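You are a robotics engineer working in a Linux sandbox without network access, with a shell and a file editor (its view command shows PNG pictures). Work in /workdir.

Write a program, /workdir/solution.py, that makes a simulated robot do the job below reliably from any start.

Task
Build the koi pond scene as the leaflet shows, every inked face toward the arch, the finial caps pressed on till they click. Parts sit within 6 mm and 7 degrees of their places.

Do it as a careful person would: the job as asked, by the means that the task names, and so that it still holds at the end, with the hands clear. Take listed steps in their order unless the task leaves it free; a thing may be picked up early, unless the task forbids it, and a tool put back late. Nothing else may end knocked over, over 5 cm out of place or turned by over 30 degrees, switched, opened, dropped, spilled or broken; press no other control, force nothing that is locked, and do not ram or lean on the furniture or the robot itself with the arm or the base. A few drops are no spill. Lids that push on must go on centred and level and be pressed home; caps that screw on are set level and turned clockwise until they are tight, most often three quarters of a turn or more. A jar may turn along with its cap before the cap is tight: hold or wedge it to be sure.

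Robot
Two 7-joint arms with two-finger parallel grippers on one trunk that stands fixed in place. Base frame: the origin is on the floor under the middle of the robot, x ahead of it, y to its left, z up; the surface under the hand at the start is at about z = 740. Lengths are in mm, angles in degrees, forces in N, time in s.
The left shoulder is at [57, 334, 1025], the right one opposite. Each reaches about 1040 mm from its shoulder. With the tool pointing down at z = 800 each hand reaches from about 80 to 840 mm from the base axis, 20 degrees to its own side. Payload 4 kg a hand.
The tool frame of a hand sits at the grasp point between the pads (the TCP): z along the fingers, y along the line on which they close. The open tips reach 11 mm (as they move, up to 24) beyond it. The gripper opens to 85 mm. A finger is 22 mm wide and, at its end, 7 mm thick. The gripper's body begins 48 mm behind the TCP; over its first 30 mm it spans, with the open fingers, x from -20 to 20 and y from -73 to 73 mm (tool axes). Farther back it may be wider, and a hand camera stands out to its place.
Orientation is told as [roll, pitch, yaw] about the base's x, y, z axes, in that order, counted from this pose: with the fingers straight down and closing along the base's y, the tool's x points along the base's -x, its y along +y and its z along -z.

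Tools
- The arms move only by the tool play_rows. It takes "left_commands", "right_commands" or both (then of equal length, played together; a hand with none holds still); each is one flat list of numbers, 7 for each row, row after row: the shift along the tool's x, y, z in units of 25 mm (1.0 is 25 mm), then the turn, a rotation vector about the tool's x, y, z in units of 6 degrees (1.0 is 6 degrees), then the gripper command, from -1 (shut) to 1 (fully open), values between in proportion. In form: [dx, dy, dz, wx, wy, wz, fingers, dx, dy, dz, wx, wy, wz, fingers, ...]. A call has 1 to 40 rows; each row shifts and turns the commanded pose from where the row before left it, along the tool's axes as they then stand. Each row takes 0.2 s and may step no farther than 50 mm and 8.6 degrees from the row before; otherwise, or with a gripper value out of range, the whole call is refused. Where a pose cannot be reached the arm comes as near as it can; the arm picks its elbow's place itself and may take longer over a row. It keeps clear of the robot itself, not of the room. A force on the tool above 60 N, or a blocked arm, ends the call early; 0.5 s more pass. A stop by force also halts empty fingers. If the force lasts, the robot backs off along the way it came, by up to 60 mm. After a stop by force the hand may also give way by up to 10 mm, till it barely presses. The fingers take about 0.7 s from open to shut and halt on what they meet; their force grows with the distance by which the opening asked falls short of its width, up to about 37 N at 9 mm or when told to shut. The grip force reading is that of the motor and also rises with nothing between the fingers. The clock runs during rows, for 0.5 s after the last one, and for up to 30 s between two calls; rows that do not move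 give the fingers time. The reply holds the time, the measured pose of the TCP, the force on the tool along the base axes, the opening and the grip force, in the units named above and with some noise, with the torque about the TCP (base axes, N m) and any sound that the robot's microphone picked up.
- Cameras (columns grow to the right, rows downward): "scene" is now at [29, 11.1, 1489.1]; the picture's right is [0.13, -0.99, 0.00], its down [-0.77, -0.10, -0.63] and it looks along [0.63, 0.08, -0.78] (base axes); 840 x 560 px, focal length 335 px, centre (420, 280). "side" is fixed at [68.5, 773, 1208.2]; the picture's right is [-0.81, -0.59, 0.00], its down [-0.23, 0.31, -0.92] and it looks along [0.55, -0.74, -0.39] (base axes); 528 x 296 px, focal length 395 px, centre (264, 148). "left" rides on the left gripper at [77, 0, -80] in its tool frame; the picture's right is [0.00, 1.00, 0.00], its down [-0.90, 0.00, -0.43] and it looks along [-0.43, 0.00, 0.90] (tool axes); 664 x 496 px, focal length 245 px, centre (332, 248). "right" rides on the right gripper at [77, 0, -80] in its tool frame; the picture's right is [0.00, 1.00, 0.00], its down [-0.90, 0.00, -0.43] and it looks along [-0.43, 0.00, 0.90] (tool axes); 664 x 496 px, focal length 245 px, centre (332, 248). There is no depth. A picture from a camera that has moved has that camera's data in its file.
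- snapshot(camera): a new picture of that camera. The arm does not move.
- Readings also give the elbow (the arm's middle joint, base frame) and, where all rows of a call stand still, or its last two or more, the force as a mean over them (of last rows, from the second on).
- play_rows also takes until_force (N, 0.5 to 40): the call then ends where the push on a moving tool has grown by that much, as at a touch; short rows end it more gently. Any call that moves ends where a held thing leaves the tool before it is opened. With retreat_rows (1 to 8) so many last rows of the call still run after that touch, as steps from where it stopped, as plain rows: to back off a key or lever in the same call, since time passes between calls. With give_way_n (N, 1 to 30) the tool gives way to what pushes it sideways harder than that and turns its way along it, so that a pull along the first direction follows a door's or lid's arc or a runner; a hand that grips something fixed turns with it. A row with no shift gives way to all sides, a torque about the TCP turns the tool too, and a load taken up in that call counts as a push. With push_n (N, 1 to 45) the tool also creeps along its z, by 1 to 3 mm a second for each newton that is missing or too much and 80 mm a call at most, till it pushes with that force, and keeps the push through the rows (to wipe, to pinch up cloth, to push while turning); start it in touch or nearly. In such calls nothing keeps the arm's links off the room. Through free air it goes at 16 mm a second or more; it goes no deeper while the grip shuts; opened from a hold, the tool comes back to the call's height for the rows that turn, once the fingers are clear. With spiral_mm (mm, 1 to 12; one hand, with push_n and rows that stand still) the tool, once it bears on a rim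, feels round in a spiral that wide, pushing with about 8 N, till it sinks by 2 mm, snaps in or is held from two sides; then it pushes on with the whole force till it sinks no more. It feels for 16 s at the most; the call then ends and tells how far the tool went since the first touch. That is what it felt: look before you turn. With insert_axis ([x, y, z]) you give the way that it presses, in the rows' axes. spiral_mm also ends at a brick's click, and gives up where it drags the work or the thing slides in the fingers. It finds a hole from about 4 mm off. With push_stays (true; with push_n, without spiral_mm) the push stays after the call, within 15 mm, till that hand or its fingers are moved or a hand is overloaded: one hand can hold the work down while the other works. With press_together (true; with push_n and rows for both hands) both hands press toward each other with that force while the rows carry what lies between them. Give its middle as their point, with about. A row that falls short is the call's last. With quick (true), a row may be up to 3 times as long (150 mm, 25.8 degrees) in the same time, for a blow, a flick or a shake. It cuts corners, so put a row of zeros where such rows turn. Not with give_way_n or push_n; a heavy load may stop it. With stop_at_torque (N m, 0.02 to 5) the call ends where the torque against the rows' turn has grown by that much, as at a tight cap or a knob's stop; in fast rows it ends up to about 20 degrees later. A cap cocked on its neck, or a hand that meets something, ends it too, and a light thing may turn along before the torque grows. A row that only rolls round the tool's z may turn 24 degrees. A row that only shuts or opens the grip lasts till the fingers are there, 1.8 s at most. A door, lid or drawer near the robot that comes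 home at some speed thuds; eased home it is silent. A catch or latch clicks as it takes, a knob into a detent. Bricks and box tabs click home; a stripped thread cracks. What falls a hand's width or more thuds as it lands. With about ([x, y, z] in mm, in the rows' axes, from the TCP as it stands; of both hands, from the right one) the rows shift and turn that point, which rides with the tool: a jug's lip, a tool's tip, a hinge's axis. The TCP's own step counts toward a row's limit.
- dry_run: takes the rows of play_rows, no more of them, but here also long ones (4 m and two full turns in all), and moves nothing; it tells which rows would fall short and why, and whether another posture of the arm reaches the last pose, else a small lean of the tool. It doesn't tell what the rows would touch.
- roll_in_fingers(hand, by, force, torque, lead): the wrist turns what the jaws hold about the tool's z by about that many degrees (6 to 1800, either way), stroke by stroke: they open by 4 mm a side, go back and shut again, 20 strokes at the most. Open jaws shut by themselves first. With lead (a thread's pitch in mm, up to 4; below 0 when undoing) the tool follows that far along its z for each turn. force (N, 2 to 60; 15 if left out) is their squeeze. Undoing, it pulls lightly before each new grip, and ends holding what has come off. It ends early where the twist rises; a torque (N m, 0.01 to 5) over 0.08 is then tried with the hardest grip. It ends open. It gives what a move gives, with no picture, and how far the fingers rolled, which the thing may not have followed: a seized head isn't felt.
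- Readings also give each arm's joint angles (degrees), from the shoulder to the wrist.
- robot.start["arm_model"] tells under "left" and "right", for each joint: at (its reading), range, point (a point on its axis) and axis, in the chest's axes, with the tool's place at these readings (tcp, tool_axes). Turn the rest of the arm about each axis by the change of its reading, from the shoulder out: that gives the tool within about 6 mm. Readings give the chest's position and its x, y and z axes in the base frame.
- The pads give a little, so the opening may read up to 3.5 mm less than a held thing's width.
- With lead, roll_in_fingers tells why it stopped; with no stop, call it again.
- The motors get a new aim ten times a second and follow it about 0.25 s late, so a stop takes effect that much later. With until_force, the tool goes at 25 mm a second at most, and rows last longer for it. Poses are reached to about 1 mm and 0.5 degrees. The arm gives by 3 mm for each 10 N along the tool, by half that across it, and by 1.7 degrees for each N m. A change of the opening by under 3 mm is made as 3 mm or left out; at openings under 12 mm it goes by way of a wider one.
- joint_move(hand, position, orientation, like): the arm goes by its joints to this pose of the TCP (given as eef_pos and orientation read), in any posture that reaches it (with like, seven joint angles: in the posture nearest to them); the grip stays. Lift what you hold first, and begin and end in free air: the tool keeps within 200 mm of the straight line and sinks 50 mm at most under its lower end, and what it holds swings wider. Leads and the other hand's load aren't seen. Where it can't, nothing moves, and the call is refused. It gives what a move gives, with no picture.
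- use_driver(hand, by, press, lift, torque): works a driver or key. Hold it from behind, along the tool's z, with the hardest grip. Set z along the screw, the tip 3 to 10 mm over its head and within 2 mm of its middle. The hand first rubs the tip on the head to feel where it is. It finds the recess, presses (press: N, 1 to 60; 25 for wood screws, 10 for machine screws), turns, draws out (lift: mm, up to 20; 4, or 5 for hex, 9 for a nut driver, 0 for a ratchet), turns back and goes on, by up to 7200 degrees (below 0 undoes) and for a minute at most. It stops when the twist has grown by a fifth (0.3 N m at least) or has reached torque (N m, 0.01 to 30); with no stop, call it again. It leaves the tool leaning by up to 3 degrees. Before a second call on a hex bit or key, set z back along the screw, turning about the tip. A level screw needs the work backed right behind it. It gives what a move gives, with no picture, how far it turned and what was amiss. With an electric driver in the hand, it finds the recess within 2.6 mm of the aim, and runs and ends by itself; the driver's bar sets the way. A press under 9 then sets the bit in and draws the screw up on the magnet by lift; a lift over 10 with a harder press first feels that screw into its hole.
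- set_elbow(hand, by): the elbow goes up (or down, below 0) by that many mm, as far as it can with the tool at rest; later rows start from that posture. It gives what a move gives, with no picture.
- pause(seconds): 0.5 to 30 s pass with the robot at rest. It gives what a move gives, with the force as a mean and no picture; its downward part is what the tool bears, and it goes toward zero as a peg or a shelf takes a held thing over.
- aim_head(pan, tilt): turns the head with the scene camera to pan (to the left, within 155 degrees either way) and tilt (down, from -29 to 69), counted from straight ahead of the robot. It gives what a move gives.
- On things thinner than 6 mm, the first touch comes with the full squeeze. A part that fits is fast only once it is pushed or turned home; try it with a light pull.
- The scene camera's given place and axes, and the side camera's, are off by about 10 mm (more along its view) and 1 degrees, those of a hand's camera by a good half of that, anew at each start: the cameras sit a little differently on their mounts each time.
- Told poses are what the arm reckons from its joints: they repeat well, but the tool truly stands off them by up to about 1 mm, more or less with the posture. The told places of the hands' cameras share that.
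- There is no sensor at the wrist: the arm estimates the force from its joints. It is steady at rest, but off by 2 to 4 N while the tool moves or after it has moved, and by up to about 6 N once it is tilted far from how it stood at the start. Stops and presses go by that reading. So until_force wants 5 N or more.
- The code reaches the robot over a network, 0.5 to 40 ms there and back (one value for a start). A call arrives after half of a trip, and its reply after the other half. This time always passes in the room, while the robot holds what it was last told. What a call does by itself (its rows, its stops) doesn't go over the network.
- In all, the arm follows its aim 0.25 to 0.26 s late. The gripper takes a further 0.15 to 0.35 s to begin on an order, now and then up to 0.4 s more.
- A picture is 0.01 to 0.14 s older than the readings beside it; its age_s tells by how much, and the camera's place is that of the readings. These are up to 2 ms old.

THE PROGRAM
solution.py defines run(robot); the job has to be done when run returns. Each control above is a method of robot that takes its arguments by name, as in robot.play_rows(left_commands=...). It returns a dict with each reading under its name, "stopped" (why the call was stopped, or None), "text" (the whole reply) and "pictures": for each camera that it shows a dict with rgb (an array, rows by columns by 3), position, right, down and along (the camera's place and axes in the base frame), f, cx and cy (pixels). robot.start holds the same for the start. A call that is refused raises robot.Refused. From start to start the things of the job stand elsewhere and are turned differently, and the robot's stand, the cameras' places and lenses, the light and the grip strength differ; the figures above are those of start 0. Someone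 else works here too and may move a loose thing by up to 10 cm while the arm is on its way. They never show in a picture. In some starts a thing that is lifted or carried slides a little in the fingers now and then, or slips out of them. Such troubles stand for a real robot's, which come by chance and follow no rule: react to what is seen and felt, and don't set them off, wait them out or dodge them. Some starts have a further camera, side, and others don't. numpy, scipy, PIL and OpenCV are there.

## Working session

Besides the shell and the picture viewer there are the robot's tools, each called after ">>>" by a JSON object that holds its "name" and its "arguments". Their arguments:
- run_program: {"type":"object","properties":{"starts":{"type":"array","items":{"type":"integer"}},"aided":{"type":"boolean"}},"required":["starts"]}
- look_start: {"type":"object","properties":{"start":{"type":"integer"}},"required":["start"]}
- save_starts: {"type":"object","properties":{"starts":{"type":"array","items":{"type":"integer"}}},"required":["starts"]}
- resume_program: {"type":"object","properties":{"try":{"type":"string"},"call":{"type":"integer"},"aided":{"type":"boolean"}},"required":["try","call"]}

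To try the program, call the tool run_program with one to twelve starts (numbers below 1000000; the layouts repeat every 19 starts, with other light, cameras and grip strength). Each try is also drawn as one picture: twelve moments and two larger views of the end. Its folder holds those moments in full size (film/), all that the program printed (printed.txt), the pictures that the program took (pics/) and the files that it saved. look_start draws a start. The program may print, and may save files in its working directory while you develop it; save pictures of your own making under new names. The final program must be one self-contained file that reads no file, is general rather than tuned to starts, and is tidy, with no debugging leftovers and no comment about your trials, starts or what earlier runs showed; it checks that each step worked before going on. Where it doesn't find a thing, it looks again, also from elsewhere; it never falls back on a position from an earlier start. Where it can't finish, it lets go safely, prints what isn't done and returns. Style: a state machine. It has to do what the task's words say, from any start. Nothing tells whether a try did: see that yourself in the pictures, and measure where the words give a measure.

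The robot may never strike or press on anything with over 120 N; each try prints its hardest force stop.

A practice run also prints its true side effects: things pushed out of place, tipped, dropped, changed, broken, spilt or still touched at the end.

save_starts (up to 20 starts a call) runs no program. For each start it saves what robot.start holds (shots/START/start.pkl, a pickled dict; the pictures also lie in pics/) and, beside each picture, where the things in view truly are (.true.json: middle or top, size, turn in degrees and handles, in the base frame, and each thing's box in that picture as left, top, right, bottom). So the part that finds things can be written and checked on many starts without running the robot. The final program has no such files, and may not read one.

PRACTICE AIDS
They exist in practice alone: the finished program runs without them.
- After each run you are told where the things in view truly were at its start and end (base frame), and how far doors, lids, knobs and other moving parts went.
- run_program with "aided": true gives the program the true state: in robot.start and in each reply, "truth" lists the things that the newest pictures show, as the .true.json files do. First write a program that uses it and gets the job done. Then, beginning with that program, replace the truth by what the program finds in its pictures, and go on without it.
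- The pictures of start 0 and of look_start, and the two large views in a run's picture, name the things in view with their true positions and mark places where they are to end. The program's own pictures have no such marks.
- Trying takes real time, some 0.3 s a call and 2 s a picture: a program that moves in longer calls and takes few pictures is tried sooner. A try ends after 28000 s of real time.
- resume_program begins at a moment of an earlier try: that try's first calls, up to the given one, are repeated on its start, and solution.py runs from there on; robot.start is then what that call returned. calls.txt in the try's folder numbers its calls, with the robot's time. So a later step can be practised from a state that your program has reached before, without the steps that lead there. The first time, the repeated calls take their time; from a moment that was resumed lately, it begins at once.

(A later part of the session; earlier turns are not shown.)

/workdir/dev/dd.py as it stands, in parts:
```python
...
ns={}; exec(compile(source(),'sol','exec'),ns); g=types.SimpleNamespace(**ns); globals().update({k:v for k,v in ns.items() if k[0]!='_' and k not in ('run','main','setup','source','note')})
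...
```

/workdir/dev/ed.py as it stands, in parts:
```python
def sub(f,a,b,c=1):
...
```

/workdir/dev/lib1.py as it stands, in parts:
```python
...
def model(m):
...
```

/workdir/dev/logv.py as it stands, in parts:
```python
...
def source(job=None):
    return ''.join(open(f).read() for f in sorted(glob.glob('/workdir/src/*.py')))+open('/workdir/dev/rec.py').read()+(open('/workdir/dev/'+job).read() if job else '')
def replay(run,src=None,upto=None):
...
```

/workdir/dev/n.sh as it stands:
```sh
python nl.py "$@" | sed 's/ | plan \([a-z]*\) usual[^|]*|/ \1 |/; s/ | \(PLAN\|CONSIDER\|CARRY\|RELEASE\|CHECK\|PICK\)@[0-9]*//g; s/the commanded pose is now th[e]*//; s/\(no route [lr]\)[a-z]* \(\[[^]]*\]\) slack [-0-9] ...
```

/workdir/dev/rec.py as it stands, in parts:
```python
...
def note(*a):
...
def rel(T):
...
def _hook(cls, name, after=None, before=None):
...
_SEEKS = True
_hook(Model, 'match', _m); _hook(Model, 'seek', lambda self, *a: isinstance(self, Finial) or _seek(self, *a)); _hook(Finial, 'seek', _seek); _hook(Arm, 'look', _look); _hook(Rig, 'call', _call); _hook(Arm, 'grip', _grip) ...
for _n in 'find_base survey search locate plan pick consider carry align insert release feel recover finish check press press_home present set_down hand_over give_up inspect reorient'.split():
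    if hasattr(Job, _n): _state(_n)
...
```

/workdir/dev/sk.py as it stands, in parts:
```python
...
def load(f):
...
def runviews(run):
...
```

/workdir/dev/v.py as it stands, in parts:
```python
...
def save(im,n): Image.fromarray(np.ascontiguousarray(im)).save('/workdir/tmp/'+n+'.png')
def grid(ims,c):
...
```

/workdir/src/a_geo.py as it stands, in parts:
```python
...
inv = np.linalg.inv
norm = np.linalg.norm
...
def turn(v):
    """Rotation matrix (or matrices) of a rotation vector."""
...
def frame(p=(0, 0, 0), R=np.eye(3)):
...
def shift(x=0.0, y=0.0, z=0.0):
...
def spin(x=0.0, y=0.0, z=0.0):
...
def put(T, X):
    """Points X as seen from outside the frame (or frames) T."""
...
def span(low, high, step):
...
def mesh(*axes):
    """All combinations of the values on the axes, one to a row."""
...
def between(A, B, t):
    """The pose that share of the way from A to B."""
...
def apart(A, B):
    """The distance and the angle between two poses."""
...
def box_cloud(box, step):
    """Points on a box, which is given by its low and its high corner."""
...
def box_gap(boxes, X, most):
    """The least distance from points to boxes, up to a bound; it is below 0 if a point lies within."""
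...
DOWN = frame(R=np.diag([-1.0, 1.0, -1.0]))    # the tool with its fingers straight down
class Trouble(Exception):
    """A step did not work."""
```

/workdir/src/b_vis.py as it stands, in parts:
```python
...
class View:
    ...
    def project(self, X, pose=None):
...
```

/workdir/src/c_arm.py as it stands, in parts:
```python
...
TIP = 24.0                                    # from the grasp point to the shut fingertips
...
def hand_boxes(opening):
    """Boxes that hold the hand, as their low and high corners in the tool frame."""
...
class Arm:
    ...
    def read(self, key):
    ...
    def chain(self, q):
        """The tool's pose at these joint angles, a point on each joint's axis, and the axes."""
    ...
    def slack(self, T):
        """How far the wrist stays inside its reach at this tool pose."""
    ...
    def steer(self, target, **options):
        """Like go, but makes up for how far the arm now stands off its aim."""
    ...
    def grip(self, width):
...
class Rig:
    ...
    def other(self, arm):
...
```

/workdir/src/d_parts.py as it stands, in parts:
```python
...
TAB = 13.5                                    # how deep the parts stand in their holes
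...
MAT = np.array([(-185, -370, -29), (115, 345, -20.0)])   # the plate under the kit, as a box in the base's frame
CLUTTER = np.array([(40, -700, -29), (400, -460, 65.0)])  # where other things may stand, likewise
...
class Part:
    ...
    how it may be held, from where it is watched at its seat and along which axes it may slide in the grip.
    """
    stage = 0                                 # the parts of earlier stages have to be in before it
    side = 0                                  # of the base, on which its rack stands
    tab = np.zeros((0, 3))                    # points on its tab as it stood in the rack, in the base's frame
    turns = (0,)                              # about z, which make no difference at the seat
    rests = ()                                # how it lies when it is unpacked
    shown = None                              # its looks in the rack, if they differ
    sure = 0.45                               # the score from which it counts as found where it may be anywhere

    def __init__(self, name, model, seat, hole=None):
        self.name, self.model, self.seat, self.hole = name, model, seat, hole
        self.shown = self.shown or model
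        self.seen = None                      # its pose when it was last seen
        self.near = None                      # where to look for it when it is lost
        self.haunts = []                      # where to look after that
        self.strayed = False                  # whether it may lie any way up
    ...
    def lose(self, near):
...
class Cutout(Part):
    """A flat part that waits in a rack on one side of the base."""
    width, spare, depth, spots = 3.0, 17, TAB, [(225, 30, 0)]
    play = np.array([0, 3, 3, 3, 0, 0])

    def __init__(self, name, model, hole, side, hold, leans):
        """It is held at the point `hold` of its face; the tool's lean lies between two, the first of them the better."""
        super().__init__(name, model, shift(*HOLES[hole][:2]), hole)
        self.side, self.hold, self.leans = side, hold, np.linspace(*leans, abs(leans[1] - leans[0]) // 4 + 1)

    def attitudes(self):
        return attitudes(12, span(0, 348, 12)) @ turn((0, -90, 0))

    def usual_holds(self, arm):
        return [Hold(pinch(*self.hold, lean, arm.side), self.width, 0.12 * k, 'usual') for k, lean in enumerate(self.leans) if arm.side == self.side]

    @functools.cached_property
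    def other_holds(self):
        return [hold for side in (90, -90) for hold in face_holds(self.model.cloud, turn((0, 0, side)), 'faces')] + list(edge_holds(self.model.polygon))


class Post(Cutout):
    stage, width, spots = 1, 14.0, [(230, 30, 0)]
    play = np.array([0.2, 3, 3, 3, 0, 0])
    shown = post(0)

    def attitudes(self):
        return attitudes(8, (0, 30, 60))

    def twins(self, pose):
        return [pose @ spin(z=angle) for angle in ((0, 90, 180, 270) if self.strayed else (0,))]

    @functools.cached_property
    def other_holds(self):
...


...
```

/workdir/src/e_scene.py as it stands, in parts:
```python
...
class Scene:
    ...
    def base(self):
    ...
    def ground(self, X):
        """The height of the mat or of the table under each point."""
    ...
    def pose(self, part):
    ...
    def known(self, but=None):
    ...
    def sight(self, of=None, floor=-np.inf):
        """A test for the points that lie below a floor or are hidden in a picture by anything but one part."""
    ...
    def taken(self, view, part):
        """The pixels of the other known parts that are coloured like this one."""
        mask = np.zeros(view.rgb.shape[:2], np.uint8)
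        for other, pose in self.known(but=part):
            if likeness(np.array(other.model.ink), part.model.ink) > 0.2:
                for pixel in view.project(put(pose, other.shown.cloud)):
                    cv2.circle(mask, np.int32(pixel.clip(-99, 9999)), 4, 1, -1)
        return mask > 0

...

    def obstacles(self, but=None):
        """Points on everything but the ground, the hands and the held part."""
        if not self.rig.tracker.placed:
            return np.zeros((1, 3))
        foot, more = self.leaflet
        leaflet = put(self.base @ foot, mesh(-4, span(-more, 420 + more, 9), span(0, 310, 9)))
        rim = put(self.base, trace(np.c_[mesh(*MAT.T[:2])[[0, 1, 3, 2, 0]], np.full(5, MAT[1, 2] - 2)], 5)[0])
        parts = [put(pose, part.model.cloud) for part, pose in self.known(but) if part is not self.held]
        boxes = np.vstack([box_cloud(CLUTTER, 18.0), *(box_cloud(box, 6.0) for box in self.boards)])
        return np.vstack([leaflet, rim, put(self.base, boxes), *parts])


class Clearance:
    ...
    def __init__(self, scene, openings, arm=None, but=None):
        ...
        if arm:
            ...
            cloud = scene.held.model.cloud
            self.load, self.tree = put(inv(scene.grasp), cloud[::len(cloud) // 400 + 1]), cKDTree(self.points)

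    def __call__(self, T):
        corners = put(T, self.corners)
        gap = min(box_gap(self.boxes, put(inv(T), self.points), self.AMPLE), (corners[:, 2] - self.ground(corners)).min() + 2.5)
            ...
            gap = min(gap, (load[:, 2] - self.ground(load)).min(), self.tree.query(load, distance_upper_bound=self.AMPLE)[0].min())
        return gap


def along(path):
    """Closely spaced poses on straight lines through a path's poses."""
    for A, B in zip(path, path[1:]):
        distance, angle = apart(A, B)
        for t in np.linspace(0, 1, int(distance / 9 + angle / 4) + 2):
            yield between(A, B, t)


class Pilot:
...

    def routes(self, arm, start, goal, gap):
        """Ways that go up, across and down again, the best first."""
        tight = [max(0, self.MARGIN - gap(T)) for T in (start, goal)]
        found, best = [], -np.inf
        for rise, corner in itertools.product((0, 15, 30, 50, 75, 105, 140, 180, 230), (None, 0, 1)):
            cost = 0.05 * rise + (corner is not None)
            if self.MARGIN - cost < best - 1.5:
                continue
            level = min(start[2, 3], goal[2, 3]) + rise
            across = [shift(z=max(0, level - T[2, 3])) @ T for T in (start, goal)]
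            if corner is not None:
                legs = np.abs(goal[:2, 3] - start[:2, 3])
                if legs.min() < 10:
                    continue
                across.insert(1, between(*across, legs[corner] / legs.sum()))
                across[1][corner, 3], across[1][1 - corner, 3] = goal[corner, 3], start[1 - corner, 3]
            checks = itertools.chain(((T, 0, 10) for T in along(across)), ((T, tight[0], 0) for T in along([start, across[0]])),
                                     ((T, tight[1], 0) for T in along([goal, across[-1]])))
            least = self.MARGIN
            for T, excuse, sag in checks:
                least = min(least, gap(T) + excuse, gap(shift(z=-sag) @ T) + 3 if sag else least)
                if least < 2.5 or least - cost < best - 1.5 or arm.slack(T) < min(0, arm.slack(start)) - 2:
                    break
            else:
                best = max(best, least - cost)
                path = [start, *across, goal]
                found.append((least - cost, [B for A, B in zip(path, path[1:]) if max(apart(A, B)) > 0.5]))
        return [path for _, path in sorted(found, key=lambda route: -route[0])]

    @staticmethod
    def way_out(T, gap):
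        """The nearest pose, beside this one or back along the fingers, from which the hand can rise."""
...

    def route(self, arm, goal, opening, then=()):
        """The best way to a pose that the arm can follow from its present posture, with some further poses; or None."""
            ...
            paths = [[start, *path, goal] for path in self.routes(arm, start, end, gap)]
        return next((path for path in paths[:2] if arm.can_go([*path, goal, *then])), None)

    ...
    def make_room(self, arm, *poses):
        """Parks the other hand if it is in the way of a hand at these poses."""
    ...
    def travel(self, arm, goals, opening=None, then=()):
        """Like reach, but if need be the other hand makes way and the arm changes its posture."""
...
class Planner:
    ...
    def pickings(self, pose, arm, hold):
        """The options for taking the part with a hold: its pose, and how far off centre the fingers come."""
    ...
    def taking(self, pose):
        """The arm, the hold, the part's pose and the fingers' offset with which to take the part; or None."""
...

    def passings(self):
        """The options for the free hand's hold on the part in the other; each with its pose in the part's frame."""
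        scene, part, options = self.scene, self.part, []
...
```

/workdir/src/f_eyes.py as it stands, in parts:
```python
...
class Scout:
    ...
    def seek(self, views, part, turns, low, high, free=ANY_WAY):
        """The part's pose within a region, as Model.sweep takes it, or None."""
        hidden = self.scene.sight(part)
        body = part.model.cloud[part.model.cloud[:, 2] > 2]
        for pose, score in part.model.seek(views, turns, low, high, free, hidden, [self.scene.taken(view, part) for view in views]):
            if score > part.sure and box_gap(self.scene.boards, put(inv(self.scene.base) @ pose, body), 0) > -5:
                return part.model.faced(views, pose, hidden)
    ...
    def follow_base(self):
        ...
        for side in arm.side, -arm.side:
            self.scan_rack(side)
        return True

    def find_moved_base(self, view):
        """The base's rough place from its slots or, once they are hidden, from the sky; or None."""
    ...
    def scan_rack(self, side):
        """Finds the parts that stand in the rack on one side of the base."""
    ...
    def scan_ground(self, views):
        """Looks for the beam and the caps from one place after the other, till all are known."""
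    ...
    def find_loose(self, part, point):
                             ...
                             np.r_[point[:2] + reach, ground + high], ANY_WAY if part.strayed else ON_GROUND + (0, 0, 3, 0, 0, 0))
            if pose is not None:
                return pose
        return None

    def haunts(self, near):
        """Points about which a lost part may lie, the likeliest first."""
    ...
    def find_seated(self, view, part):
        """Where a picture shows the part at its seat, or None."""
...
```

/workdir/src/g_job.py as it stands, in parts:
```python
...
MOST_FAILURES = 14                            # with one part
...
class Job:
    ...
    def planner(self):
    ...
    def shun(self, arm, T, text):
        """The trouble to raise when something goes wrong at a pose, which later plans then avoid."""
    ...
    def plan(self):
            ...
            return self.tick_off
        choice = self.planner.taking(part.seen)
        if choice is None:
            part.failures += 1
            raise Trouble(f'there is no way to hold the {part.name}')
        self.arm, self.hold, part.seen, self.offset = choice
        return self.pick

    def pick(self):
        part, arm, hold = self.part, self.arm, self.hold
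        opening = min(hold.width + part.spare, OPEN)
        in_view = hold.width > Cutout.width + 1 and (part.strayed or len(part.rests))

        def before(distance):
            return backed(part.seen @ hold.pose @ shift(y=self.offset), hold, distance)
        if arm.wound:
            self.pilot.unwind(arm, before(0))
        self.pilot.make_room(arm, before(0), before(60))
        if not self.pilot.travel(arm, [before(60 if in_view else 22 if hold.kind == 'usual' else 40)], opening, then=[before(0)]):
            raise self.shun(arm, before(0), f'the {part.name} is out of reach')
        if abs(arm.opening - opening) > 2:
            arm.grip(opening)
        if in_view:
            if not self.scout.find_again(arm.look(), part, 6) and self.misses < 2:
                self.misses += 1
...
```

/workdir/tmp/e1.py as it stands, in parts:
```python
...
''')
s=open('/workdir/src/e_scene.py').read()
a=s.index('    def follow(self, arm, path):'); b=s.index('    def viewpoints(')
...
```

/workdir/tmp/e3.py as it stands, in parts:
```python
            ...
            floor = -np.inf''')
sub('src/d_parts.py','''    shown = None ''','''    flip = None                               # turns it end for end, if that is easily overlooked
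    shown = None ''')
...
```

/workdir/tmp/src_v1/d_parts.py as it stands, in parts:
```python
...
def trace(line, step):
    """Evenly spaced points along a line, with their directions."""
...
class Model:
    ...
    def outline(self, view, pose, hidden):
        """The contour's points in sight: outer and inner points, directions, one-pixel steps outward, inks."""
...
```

View /workdir/runs/026_start8/film.png

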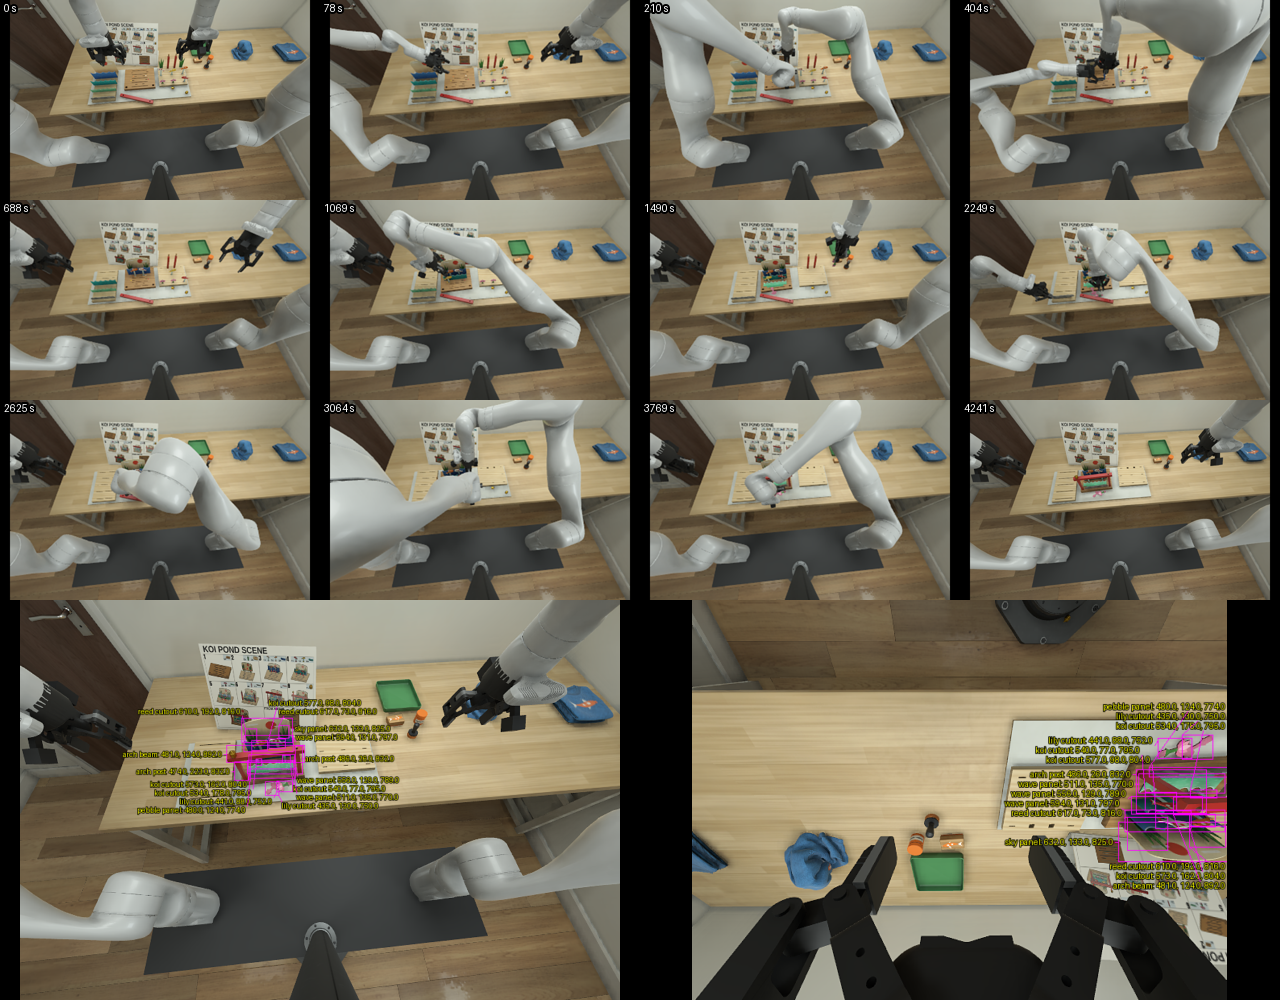

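```bash
cd /workdir/dev; sh n.sh 026_start8 2578 3000 | sed 's/ | ELBOW [a-z]*//g; s/ | no route [lr] \[[^]]*\]/ nr/g' | cut -c1-1200; cat > t1.py <<'E'
from sk import *
V=runviews('026_start8'); N=[l for l in open('/workdir/runs/026_start8/notes.txt') if ' look ' in l and int(l.split()[0])>2578]
n0=int(N[0].split('#')[1].split()[0]); print(n0,len(N))
ims=[]
for v in V:
    if v.n in (n0,n0+1,n0+2,n0+3):
        im=np.uint8(255*(v.rgb.clip(0,255)/255)**.7)[::-1,::-1]; ims.append(im)
save(grid(ims,2),'a')
E
python t1.py
```

```text
 | DROPPED right cap [-100 19 183]
2578 RECOVER right cap the right cap slipped out
2578 LOCATE right cap | seek cap 4 0.27 [-91 103 -3.6 17 88 -11] low 6.7 | seek cap 4 0.36 [-68 -104 12 -142 52 74] low 15.4
2597 SEARCH right cap | seek cap 1 0.48 [-77 112 -3.8 100 92 -50] low -0.0 | seek cap 1 0.29 [209 -24 -9.6 56 77 -56] low 0.7 | seek cap 1 0.17 [-83 102 -10 74 66 -74] low 0.0 | seek cap 1 0.00 [-266 -234 -3.1 72 110 -36] low 0.7 | seek cap 1 0.41 [-53 101 -10 -96 47 96] low 0.0 | seek cap 1 0.13 [102 246 -20 0 0 -5.1] low 0.2 | seek cap 1 0.26 [120 -506 -10 85 57 -85] low 0.0 | seek cap 1 0.04 [131 607 -8.8 -98 45 98] low 1.5 | seek cap 4 0.30 [-69 103 -0.7 122 2.1 -121] low 9.6 | seek cap 4 0.28 [-66 103 -16 -85 58 84] low -5.8 | seek cap 4 0.22 [-58 83 -33 103 28 -96] low -23.1 | seek cap 4 0.19 [-101 120 85 103 33 -100] low 95.4 | seek cap 4 0.06 [-86 -102 -1 -61 75 66] low 9.3 | seek cap 4 0.28 [-154 -60 101 58 76 -60] low 111.5 | seek cap 4 0.14 [-81 112 -6.8 76 63 -77] low 3.5 | seek cap 4 0.33 [-91 108 
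2718 RECOVER right cap the right cap is not to be seen
2718 LOCATE right cap | seek cap 4 0.12 [-82 111 -7.9 82 56 -74] low 2.4 | seek cap 4 0.34 [-67 -108 3.3 -100 42 100] low 13.6
2739 SEARCH right cap | seek cap 1 0.18 [-16 102 -4.6 -148 34 74] low -0.8 | seek cap 1 0.23 [203 -38 -10 122 10 -122] low 0.0 nr | seek cap 1 0.26 [-77 13 -4.6 -121 73 60] low -0.8 | seek cap 1 0.05 [-82 -292 -9.5 -47 81 47] low 0.8 | seek cap 1 0.35 [64 -317 -9.6 -4.9 90 4.9] low 0.7 | seek cap 1 0.44 [-65 269 -10 -76 64 76] low 0.0 | seek cap 1 0.32 [137 -550 -7.2 -71 68 71] low 3.1 | seek cap 1 0.10 [31 582 -9.3 -1.4 90 1.4] low 1.0 nr | seek cap 4 0.13 [-82 78 -16 -68 68 61] low -6.0 | seek cap 4 0.18 [-22 115 -2.2 154 20 -77] low 1.6 | seek cap 4 0.36 [-76 -99 2.6 0.2 -0.3 -6.9] low 22.5 | seek cap 4 0.15 [-74 -91 -1.6 75 59 -60] low 8.7 nr | SWING left | seek cap 4 0.13 [-5.6 112 -22 -29 85 -11] 
2902 RECOVER right cap the right cap is not to be seen | FINISH@2902
371 56
```

View /workdir/tmp/a.png

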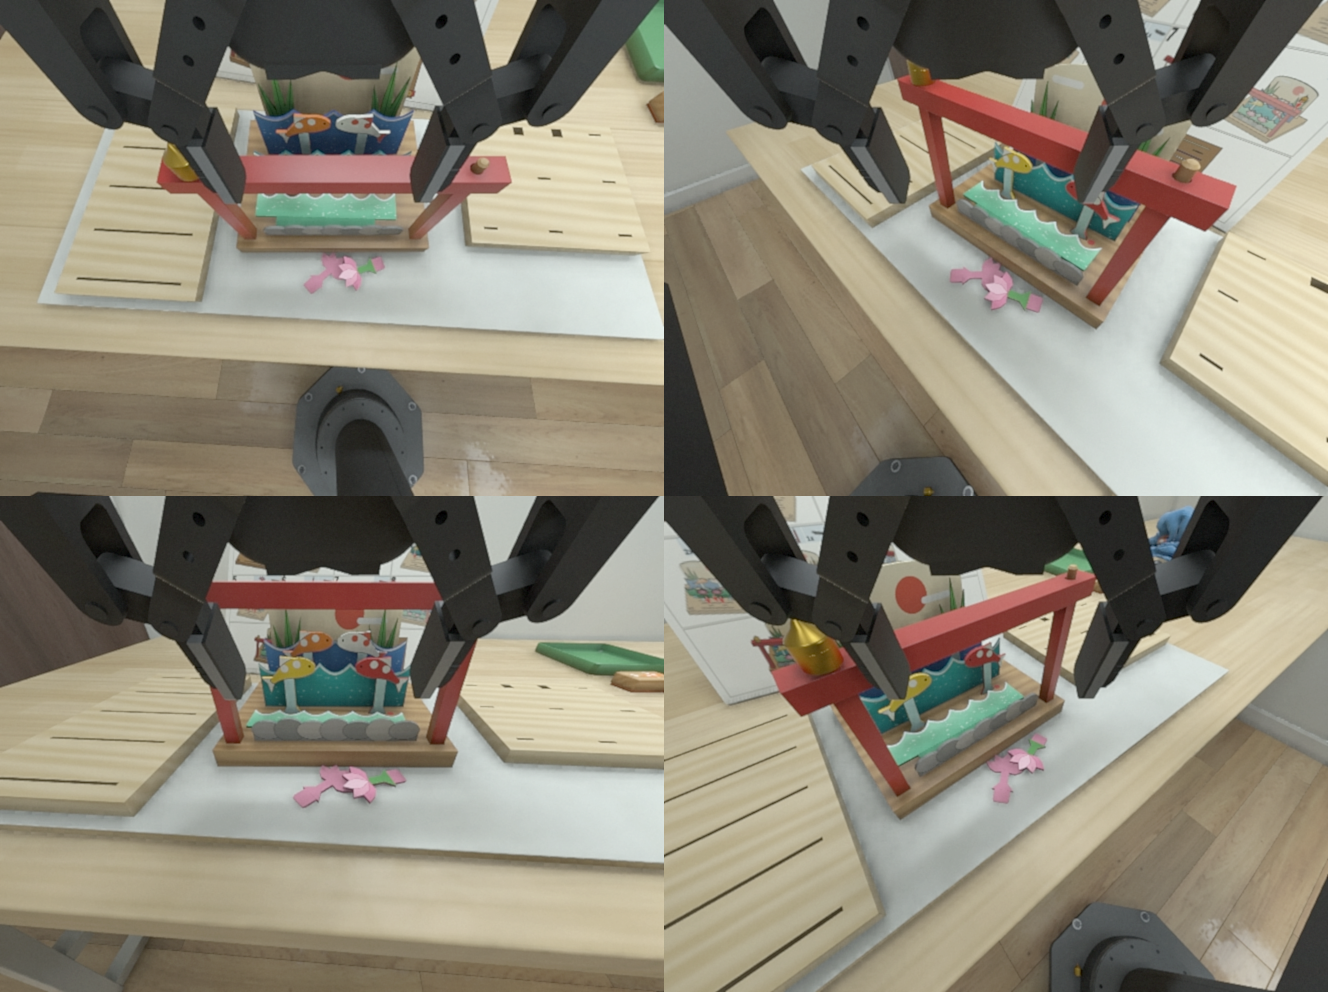

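```bash
cd /workdir/dev; for r in ../runs/0{1,2}*/notes.txt; do d=$(basename $(dirname $r)); case $d in 024*|025*|026*) continue;; esac; grep -A14 "slipped out" $r | grep -m40 "RECOVER.*slipped\|seek " | cut -c1-120 | awk -v d=$d '/RECOVER/{printf "\n%s %s %s %s:", d,$1,$4,$5; n=0; next} n<1{ $1="";$2=""; printf "%s", $0; n++}'; done | cut -c1-150; echo; cat sl.py | head -30; sed -n '/^2182 .*LOCATE/,/^2224 .*RECOVER/p' ../runs/026_start8/notes.txt | grep -v "look\|no route" | cut -c1-220
```

```text
016_start0 82 left reed:
020_start22 94 left reed:  seek reed 4 0.66 [ 59.14 -263.4 9.91 0.31 10.93 -2.75] low 16.4 real 206
020_start22 707 left lily:  seek lily 4 0.54 [ -65.33 -249.81 -2.78 0.23 0.38 -0.03] low 3.7 real 1665
020_start30 288 right reed:
020_start30 507 yellow koi:
020_start30 617 red koi:  seek red koi 4 0.66 [ -63.56 -335.37 -3.21 0.08 -0.03 0.22] low 3.3 real 1514
020_start30 808 left lily:  seek lily 4 0.15 [-134.37 -327.16 43.57 150.79 -15.51 52.14] low 29.5 real 1948
022_start29 94 left reed:
022_start29 431 red koi:  seek red koi 4 0.69 [ -19.47 -245.1 10.56 0. -0.62 -0.09] low 17.0 real 832
022_start29 934 right cap:  seek cap 4 0.94 [-104.42 -180.55 -19.55 -0.18 -1.1 -67.72] low 0.3 real 1698
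022_start29 965 right cap:  seek cap 4 0.89 [ -99.55 -163.62 -3.43 -79.28 103.9 33.84] low 0.4 real 1751

from dr import *
import numpy as np,re,glob,os
n=m=0
for f in sorted(glob.glob('/workdir/runs/0[12]*/notes.txt')):
    run=f.split('/')[3]; L=open(f).read().split('\n'); g=None; k=sum(' grip ' in l and l.split()[4]=='0' for l in L)
    if not any('slipped out' in l for l in L): print(run,k,end='; '); continue
    try: C=calls(run)
    except Exception: continue
    print('\n',run,'grips',k)
    for l in L:
        w=l.split()
        if len(w)>4 and w[2]=='grip' and w[4]=='0': g=(int(w[0]),w[3],float(w[1]))
        if 'slipped out' in l and g and int(w[0])<len(C):
            try: print('   ',w[3],w[4],'dt %.1f'%(float(w[1])-g[2]),np.round(np.subtract(C[int(w[0])][2][g[1]+'_eef_pos'],C[g[0]][2][g[1]+'_eef_pos'])))
            except Exception: pass
2182 3078.4 LOCATE beam  real 3694
2190 3086.9     seek beam 2 0.89 [-163.51    7.88  -21.22    0.      0.    -20.58] low -1.2 real 3702
2190 3086.9 PLAN beam  real 3702
2190 3086.9   plan right usual w 22.0 off 0 tips [0.  0.  2.5] z [ 0.  0. -1.] part [-163.51    7.88  -21.22    0.      0.    -20.58]
2190 3086.9 PICK beam  real 3703
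2194 3095.2     match beam 1 0.95 [-163.37    7.68  -21.22    0.      0.    -20.68]
2196 3098.4     play_rows right {'until_force': 12} stopped in row 5 (right hand): the force on the tool changed by as much as was asked; the  [] F [-0.8, 1.8, 0.0] op 37.9 z 784.8 q [ 32  59 -44  78  44  60 -12]
2197 3099.6 RECOVER beam the fingers met something at the beam  real 3713
2197 3099.6 LOCATE beam  real 3713
2215 3118.3     seek beam 4 0.85 [-167.15    8.28   -4.53   33.29  171.62   -1.19] low -1.9 real 3734
2215 3118.3 PLAN beam  real 3734
2215 3118.3   plan left usual w 22.0 off 0 tips [0.  0.  2.5] z [ 0.09 -0.03 -1.  ] part [-165.77    7.79  -20.47   -0.79   -5.21  -21.94]
2215 3118.3 PICK beam  real 3766
2221 3156.8     match beam 1 0.85 [-165.28    7.82  -20.44   -0.79   -5.21  -22.  ]
2223 3160.0     play_rows left {'until_force': 12} stopped in row 5 (left hand): the force on the tool changed by as much as was asked; the c [] F [-0.4, -0.6, 0.3] op 36.0 z 782.8 q [ 23  34 -12 122  24  21  53]
2224 3161.2 RECOVER beam the fingers met something at the beam  real 3793
```

```bash
cd /workdir/dev; python sl.py 2>&1 | grep -v "^$" | cut -c1-330 | head -24; cat > t1.py <<'E'
from sk import *
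V=runviews('026_start8'); N=[l for l in open('/workdir/runs/026_start8/notes.txt') if ' look ' in l]
def n_at(c): return [int(l.split('#')[1].split()[0]) for l in N if int(l.split()[0])>=c][0]
ims=[]
for c in (2186,2194,897,905):
    v=[v for v in V if v.n==n_at(c)][0]
    im=np.uint8(255*(v.rgb.clip(0,255)/255)**.7)[::-1,::-1]; ims.append(im[100:450,60:610])
save(grid(ims,2),'a')
E
python t1.py
```

```text
010_start0 1; 011_start0 3; 012_start0 1; 013_start0 1; 014_start0 0; 015_start0 0; 015_start12 0; 015_start17 0; 015_start9 0; 
 016_start0 grips 2
    left reed dt 7.0 [-28. 250.  96.]
016_start1 20; 017_start2 14; 017_start4 15; 018_start1 5; 018_start3 4; 019_start11 6; 019_start15 6; 019_start3 4; 
 020_start22 grips 22
    left reed dt 6.5 [-27. 149.  96.]
    left lily dt 1.6 [ 0. -0. 22.]
 020_start30 grips 32
    right reed dt 107.8 [ 115. -135.  -77.]
    yellow koi dt 1.3 [ 0.  1. 22.]
    red koi dt 1.5 [-0. -0. 22.]
    left lily dt 19.8 [-123. -432.   66.]
021_start0 0; 
 022_start29 grips 24
    left reed dt 6.8 [-28. 227.  96.]
    red koi dt 7.5 [ 46. 165.  52.]
    right cap dt 8.0 [ 44. 112. 202.]
    right cap dt 5.0 [  0.  -2. 172.]
023_start32 19; 
 024_start1 grips 30
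    left reed dt 8.7 [-27. 141.  98.]
    orange koi dt 12.7 [ -1.  -0. 127.]
    yellow koi dt 13.8 [-30.  28.  37.]
    red koi dt 8.3 [ 45. 143.  37.]
```

View /workdir/tmp/a.png

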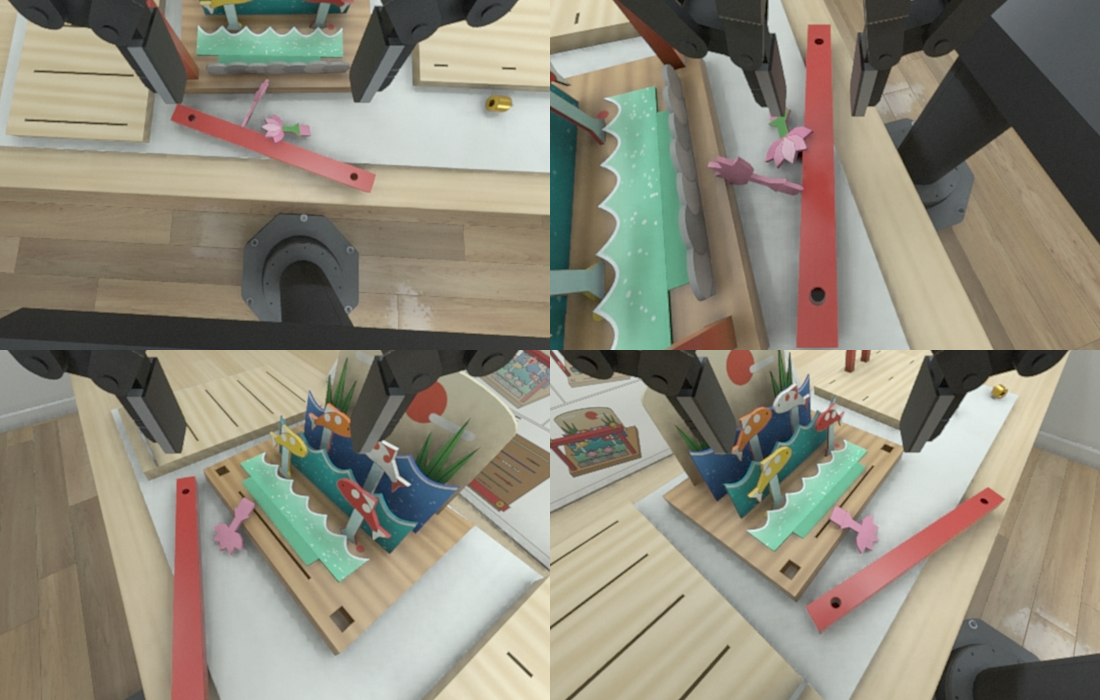

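```bash
cd /workdir/dev; python lg.py 026_start8 908 914; python lg.py 026_start8 936 939;  python lg.py 026_start8 1810 1817; python lg.py 026_start8 1846 1851; python lg.py 026_start8 1876 1883; grep "^ 9[01][0-9] \|^18[01][0-9] " ../runs/026_start8/notes.txt | grep "match\|plan " | cut -c1-200
```

```text
908 play_ r 15  [398, 144, 831] F [-1, 0, 1] op 61.2 gf 0.1 
909 pause r 0  [398, 144, 831] F [-1, 0, 1] op 61.2 gf 0.2 
910 snap right
911 play_ r 4  [419, 142, 799] F [0, 0, 0] op 61.2 gf 0.0 
912 play_ r 11 6 [426, 144, 791] F [1, -1, 2] op 61.7 gf 0.0 stopped in row 7 (right hand): the force on the tool changed by as muc
913 play_ r 1  [424, 143, 793] F [1, 0, -1] op 61.2 gf 0.3 
914 play_ r 2  [416, 143, 807] F [1, 1, 0] op 61.2 gf 0.0 
936 play_ r 4  [422, 146, 798] F [-2, 0, 0] op 61.2 gf 0.0 
937 play_ r 11 6 [428, 146, 792] F [0, -1, 1] op 61.2 gf 0.1 stopped in row 7 (right hand): the force on the tool changed by as muc
938 play_ r 1  [425, 146, 794] F [0, -1, 0] op 61.2 gf 0.0 
939 play_ r 2  [416, 145, 805] F [2, 0, 0] op 61.2 gf 0.1 
1810 pause r 0  [407, 120, 840] F [-1, 1, 1] op 25.2 gf 0.2 
1811 snap right
1812 play_ r 4  [427, 118, 807] F [-1, 2, 1] op 25.2 gf 0.1 
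1813 play_ r 10 6 [437, 120, 786] F [-1, 0, 0] op 25.2 gf 0.0 stopped in row 10 (right hand): the force on the tool changed by as mu
1814 play_ r 1  [436, 120, 786] F [0, 0, 2] op 24.7 gf 0.0 
1815 play_ r 2  [436, 120, 785] F [-1, 1, -1] op 0.0 gf 15.4 
1816 play_ r 2  [436, 120, 785] F [-1, 2, 0] op 24.7 gf 0.0 
1817 play_ r 4  [420, 119, 813] F [-1, 2, 0] op 24.7 gf 0.0 
1846 play_ r 4  [429, 129, 809] F [1, 0, 1] op 25.2 gf 0.2 
1847 play_ r 10 6 [440, 130, 785] F [-2, 0, 2] op 25.2 gf 0.1 stopped in row 10 (right hand): the force on the tool changed by as mu
1848 play_ r 1  [440, 129, 785] F [-2, 1, 1] op 25.2 gf 0.0 
1849 play_ r 2  [440, 129, 785] F [-2, 0, 1] op 0.0 gf 14.9 
1850 play_ r 2  [439, 129, 785] F [-1, 0, 1] op 24.7 gf 0.1 
1851 play_ r 5  [425, 129, 816] F [0, 2, 1] op 24.7 gf 0.1 
1876 play_ r 8  [349, 154, 889] F [1, 0, 1] op 85.2 gf 0.1 
1877 pause r 0  [349, 153, 889] F [1, 0, 1] op 85.2 gf 0.1 
1878 snap right
1880 play_ r 8  [406, 204, 911] F [-2, 2, 0] op 85.2 gf 0.1 
1881 pause r 0  [406, 204, 911] F [-1, 1, 0] op 85.2 gf 0.0 
1882 snap right
 906 1340.1   plan right edges w 44.0 off 0 tips [-0.79 -0.   25.06] z [ 0.55  0.01 -0.83] part [ -89.43   29.99    6.12    7.79 -122.53   17.13]
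 910 1361.5     match lily 1 0.67 [ -89.41   30.01    6.12    8.86 -122.42   16.26]
1801 2509.7   plan right edges w 8.1 off 0 tips [  1.47 -28.    27.24] z [ 0.5  -0.02 -0.86] part [ -92.04   30.77    3.73    6.86 -118.63   18.84]
1811 2553.0     match lily 1 0.74 [ -91.68   30.68    3.66    7.56 -118.57   18.08]
```

```bash
cd /workdir/dev; PYTHONPATH=.:$PYTHONPATH python - <<'E'
from ed import sub
s=open('/workdir/src/e_scene.py').read()
a=s.index('    def routes(self, arm, start, goal, gap):'); b=s.index('    @staticmethod\n    def way_out')
s=s[:a]+'''    def routes(self, arm, start, goal, gap):
        """Ways that go up, across and down again, the best first; they cross slantwise, or along y in a lane."""
        tight, found = [max(0, self.MARGIN - gap(T)) for T in (start, goal)], {}
        (x, y), (far_x, far_y) = start[:2, 3], goal[:2, 3]
        lanes = [None] + [x, far_x] * int(min(abs(far_x - x), abs(far_y - y)) > 10)
        if self.scene.holder is arm and abs(far_y - y) > 100:
            lanes.append(self.scene.base[0, 3] - 140 + far_x - put(goal, gap.load)[:, 0].mean())
        for lane, rise in itertools.product(lanes, (0, 15, 30, 50, 75, 105, 140, 180, 230)):
            level = min(start[2, 3], goal[2, 3]) + rise
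            across = [shift(z=max(0, level - T[2, 3])) @ T for T in (start, goal)]
            if lane is not None:
                legs = np.cumsum(np.abs([lane - x, far_y - y, far_x - lane]))
                across[1:1] = between(*across, legs[0] / legs[2]), between(*across, legs[1] / legs[2])
                across[1][:2, 3], across[2][:2, 3] = (lane, y), (lane, far_y)
            cost, best = 0.05 * rise + (lane is not None) + gap.risk(across), found.get(lane, [-np.inf])[0]
            checks = itertools.chain(((T, 0, 10) for T in along(across)), ((T, tight[0], 0) for T in along([start, across[0]])),
                                     ((T, tight[1], 0) for T in along([goal, across[-1]])))
            least = self.MARGIN
            for T, excuse, sag in checks:
                least = min(least, gap(T) + excuse, gap(shift(z=-sag) @ T) + 3 if sag else least)
                if least < 2.5 or least - cost < best or arm.slack(T) < min(0, arm.slack(start)) - 2:
                    break
            else:
                path = [start, *across, goal]
                found[lane] = least - cost, [B for A, B in zip(path, path[1:]) if max(apart(A, B)) > 0.5]
        return [path for _, path in sorted(found.values(), key=lambda route: -route[0])]

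'''+s[b:]
open('/workdir/src/e_scene.py','w').write(s)
sub('src/e_scene.py','for path in paths[:2] if arm.can_go','for path in paths[:3] if arm.can_go')
sub('src/e_scene.py','''            self.load, self.tree = put(inv(scene.grasp), cloud[::len(cloud) // 400 + 1]), cKDTree(self.points)
''','''            self.load, self.tree = put(inv(scene.grasp), cloud[::len(cloud) // 400 + 1]), cKDTree(self.points)
            built = [put(pose, part.model.cloud)[:, :2] for part, pose in scene.known() if part.seated]
            self.built, self.berth = cKDTree(np.vstack([(0, 0), *built])), scene.held.berth
''')
sub('src/e_scene.py','''        return gap


def along(path):''','''        return gap

    def risk(self, path):
        """What speaks against carrying the load along a path: it is over what has been built, where it would be hard to fetch."""
        if self.load is None:
            return 0
        middles = [put(T, self.load.mean(0))[:2] for A, B in zip(path, path[1:]) for T in list(along([A, B]))[1:-1]]
        return 0.2 * np.sum(self.built.query(middles)[0] < self.berth) if middles else 0


def along(path):''')
sub('src/d_parts.py','''    sure = 0.45 ''','''    berth = 45                                # how wide it is carried round the parts that are in
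    sure = 0.45 ''')
sub('src/d_parts.py','''    width, spare, depth, spots = 3.0, 17, TAB, [(225, 30, 0)]
''','''    width, spare, depth, spots, berth = 3.0, 17, TAB, [(225, 30, 0)], 14
''')
sub('src/d_parts.py','''    stage, width, spots = 1, 14.0, [(230, 30, 0)]
''','''    stage, width, spots, berth = 1, 14.0, [(230, 30, 0)], 30
''')
# taken
sub('src/e_scene.py','''        """The pixels of the other known parts that are coloured like this one."""''','''        """The pixels of the other known parts that are coloured like this one; of the boards, only the lines."""''')
sub('src/e_scene.py','''                for pixel in view.project(put(pose, other.shown.cloud)):
''','''                X = other.shown.outline(view, pose, self.sight(other))[0] if isinstance(other.shown, Flat) else other.shown.cloud
                for pixel in view.project(put(pose, X)):
''')
# support
sub('src/e_scene.py','''    def obstacles(self, but=None):
        """Points on everything but the ground, the hands and the held part."""
        if not self.rig.tracker.placed:
            return np.zeros((1, 3))
        foot, more = self.leaflet
        leaflet = put(self.base @ foot, mesh(-4, span(-more, 420 + more, 9), span(0, 310, 9)))
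        rim = put(self.base, trace(np.c_[mesh(*MAT.T[:2])[[0, 1, 3, 2, 0]], np.full(5, MAT[1, 2] - 2)], 5)[0])
        parts = [put(pose, part.model.cloud) for part, pose in self.known(but) if part is not self.held]
        boxes = np.vstack([box_cloud(CLUTTER, 18.0), *(box_cloud(box, 6.0) for box in self.boards)])
        return np.vstack([leaflet, rim, put(self.base, boxes), *parts])
''','''    def supports(self, but):
        """Points on the base, the racks and the parts."""
        parts = [put(pose, part.model.cloud) for part, pose in self.known(but) if part is not self.held]
        return np.vstack([*(put(self.base, box_cloud(box, 6.0)) for box in self.boards), *parts])

    def obstacles(self, but=None):
        """Points on everything but the ground, the hands and the held part."""
        if not self.rig.tracker.placed:
            return np.zeros((1, 3))
        foot, more = self.leaflet
        leaflet = put(foot, mesh(-4, span(-more, 420 + more, 9), span(0, 310, 9)))
        rim = trace(np.c_[mesh(*MAT.T[:2])[[0, 1, 3, 2, 0]], np.full(5, MAT[1, 2] - 2)], 5)[0]
        return np.vstack([put(self.base, np.vstack([leaflet, rim, box_cloud(CLUTTER, 18.0)])), self.supports(but)])

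    def admits(self, part, pose):
        """Whether a part can be at this pose: not within a board, and not in the air unless it is held."""
        X = put(pose, part.model.cloud)
        borne = part is self.held or (X[:, 2] - self.ground(X)).min() < 12 or cKDTree(self.supports(part)).query(X)[0].min() < 10
        return borne and box_gap(self.boards, put(inv(self.base), X[part.model.cloud[:, 2] > 2]), 0) > -5
''')
sub('src/f_eyes.py','''        body = part.model.cloud[part.model.cloud[:, 2] > 2]
''','')
sub('src/f_eyes.py','''box_gap(self.scene.boards, put(inv(self.scene.base) @ pose, body), 0) > -5:''','''self.scene.admits(part, pose):''')
sub('src/f_eyes.py','''            if pose is not None:
                return pose
        return None

    def haunts''','''            if pose is not None:
                return pose
        return self.find_seated(views[-2], part) if norm(put(inv(self.scene.base @ part.seat), point)[:2]) < 60 else None

    def haunts''')
sub('src/f_eyes.py','''            self.scan_rack(side)
        return True
''','''            self.scan_rack(side)
        self.scan_ground(self.GROUND_VIEWS[:3])
        return True
''')
# drag
sub('src/e_scene.py','''    def passings(self):
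''','''    def touches(self, cloud):
        """Poses of the shut fingers from above on these points, the most central first, with how far off the centre they are."""
        offsets = norm(cloud - cloud.mean(0), axis=1)
        for i, (yaw, lean) in itertools.product(np.argsort(offsets)[::len(cloud) // 16], mesh(span(-90, 90, 45), (0, 20, -20))):
            T = frame(cloud[i]) @ spin(z=yaw) @ DOWN @ spin(y=lean)
            X = put(inv(T), cloud)
            depth = X[(np.abs(X[:, :2]) < (11, 7.5)).all(1), 2].min() - TIP
            if self.room(0)(T @ shift(z=depth)) > 2 and box_gap(hand_boxes(0), X - (0, 0, depth), 1) > -0.5:
                yield offsets[i] + abs(lean), T @ shift(z=depth)

    def dragging(self):
        """An arm, its pose on the part and a shift that drags the part to where there is more room; or None."""
        scene, part, options = self.scene, self.part, []
        cloud, points = put(part.seen, part.model.cloud), scene.obstacles(part)
        walls, touches = cKDTree(points[points[:, 2] > cloud[:, 2].min() + 3]), list(self.touches(cloud))
        holds = [hold for hold in part.other_holds if hold.kind == 'edges'][::2]
        for way, distance in mesh(span(0, 315, 45), (30, 55, 80)):
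            moves = [shift(*t * distance * turn((0, 0, way))[:, 0]) for t in span(0, 1, 0.1)]
            free = [walls.query(put(move, cloud))[0].min() for move in moves]
            if min(free) < min(free[0], 4) - 0.7 or put(inv(scene.base) @ moves[-1], cloud)[:, 0].min() < MAT[0, 0]:
                continue
            clear = list(itertools.islice(((offset, T) for offset, T in touches if all(self.room(0)(move @ T) > 2 for move in moves[2::2])), 8))
            for arm in scene.rig.arms if clear else ():
                gain = max([-10] + [worth for hold in holds for worth, _, _ in self.pickings(moves[-1] @ part.seen, arm, hold)])
                options += [(gain + min(free[-1], 30) / 10 - distance / 30 - offset / 15, (arm, T, moves[-1]), [(arm, T), (arm, moves[-1] @ T)])
                            for offset, T in clear if arm.slack(T) > 10]
        return self.best(options)

    def passings(self):
''')
sub('src/g_job.py','''        choice = self.planner.taking(part.seen)
        if choice is None:
            part.failures += 1
            raise Trouble(f'there is no way to hold the {part.name}')
        self.arm, self.hold, part.seen, self.offset = choice
        return self.pick
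''','''        choice = self.planner.taking(part.seen)
        if choice is None or part.strayed and part.failures % 5 == 4 and isinstance(part.model, Flat):
            return self.drag
        self.arm, self.hold, part.seen, self.offset = choice
        return self.pick

    def drag(self):
        """Draws a part that is hard to take into the open, with the tips of the shut fingers."""
        part, choice = self.part, self.planner.dragging() if self.part.strayed else None
        part.failures += 1
        if choice is None:
            raise Trouble(f'there is no way to hold the {part.name}')
        arm, T, move = choice
        self.pilot.make_room(arm, T, move @ T)
        if not self.pilot.travel(arm, [shift(z=15) @ T], 0, then=[T, move @ T]):
            raise self.shun(arm, T, f'the {part.name} is out of reach')
        arm.grip(0)
        arm.steer(shift(z=-8) @ T, step=3, until_force=5)
        arm.steer(move @ arm.pose, step=4, push_n=5)
        arm.steer(frame((*arm.pose[:2, 3], T[2, 3] + 30), T[:3, :3]), step=8)
        part.lose(put(move @ part.seen, part.model.middle))
        return self.locate if part.failures < MOST_FAILURES else self.choose
''')
sub('dev/rec.py',"inspect reorient'","inspect reorient drag'")
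sub('dev/rec.py',"_hook(Pilot, 'route', _route);","_hook(Pilot, 'route', _route); _hook(Planner, 'dragging', lambda self, r: r and note('  plan drag', r[0].name, rel(r[1] @ shift(z=TIP))[:3], r[1][:3, 2], r[2][:2, 3]));")
E
ls ../runs/026_start8/ | grep "^seek\(4\|5\|17\)[0-9][0-9]_" | tr '\n' ' '; ls ../runs/026_start8/ck{87,17[46]}*; cat > t2.py <<'E'
from sk import *
import time
for f in ['026_start8/seek415_*','026_start8/seek545_*','026_start8/seek1743_*']:
    job,views,d=load(f); p=job.part; t=time.time(); sc=job.scene
    r=job.scout.seek(views,p,*d['args'][:3]) ; print(p.name,None if r is None else ns['rel'](r),ns['_LOG'][0].getvalue(),'%.0f'%(time.time()-t))
    r=job.scout.find_seated(views[-2],p); print('  seated',None if r is None else ns['rel'](r),ns['_LOG'][0].getvalue().split('\n')[-3:])
for f in ['026_start8/ck870.pkl','026_start8/ck1764.pkl','026_start8/ck906.pkl']:
    job,_,d=load(f); t=time.time(); job.planner.dragging(); print(job.part.name,ns['rel'](job.part.seen),ns['_LOG'][0].getvalue(),'%.0f'%(time.time()-t))
E
export OMP_NUM_THREADS=1 OPENBLAS_NUM_THREADS=1; (python t2.py & python fake.py 3; wait)
```

```text
seek1743_37.pkl seek1764_38.pkl seek1782_39.pkl seek415_10.pkl seek415_11.pkl seek431_12.pkl seek431_13.pkl seek464_14.pkl seek464_15.pkl seek503_16.pkl seek503_17.pkl seek515_18.pkl seek545_19.pkl seek580_20.pkl ../runs/026_start8/ck1743.pkl
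../runs/026_start8/ck1764.pkl
../runs/026_start8/ck870.pkl
../runs/026_start8/ck874.pkl
../runs/026_start8/ck878.pkl
white koi None    0    0.0     seek white koi 4 0.29 [ 180.35   35.94  132.01  -89.44  -77.27 -102.11] low 133.9 real 11
 12
  seated [ 19.   -31.87  -1.2   -0.18   0.     0.  ] ['   0    0.0     match white koi 1 0.84 [ 19.   -31.87  -1.2   -0.18   0.     0.  ]', '   0    0.0     match white koi 1 0.58 [ 19.   -32.22   2.41  -0.07   0.     0.  ]', '']
white koi [ 18.08 -31.84   0.02  -0.28  -1.32   0.35]    0    0.0     seek white koi 4 0.72 [ 18.08 -31.84   0.02  -0.28  -1.32   0.35] low 6.5 real 23
 12
  seated [ 19.   -30.91  -1.25  -0.42   0.    -0.  ] ['   0    0.0     match white koi 1 0.86 [ 19.   -30.91  -1.25  -0.42   0.    -0.  ]', '   0    0.0     match white koi 1 0.71 [ 19.   -31.51   1.63  -1.41  -0.    -0.  ]', '']
white koi None    0    0.0     seek white koi 3 0.58 [200.36 -60.33  54.74  44.9  106.27 136.46] low 58.4 real 32
 8
  seated [ 19.   -31.12  -0.7    0.25  -0.     0.  ] ['   0    0.0     match white koi 1 0.61 [ 19.   -31.12  -0.7    0.25  -0.     0.  ]', '   0    0.0     match white koi 1 0.28 [ 19.   -31.5    6.78   1.74  -0.     0.  ]', '']
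green wave [-55.88   8.62   1.9  126.94  -2.15 126.49]    0    0.0   plan drag right [-45.88   8.34   3.43] [ 0.  0. -1.] [-55.   0.]
 21
green wave [-53.46   9.62   1.95   0.63  87.52  -2.74]    0    0.0   plan drag right [-52.44  34.56   3.43] [ 0.  0. -1.] [ -0. -80.]
 9
left lily [ -89.43   29.99    6.12    7.79 -122.53   17.13]    0    0.0   plan drag right [-104.72   24.66    2.98] [ 0.  0. -1.] [-55.   0.]
 11
3 0 t 774 real 135 swings 2 noroute 16 | The scene is built. |  []
```

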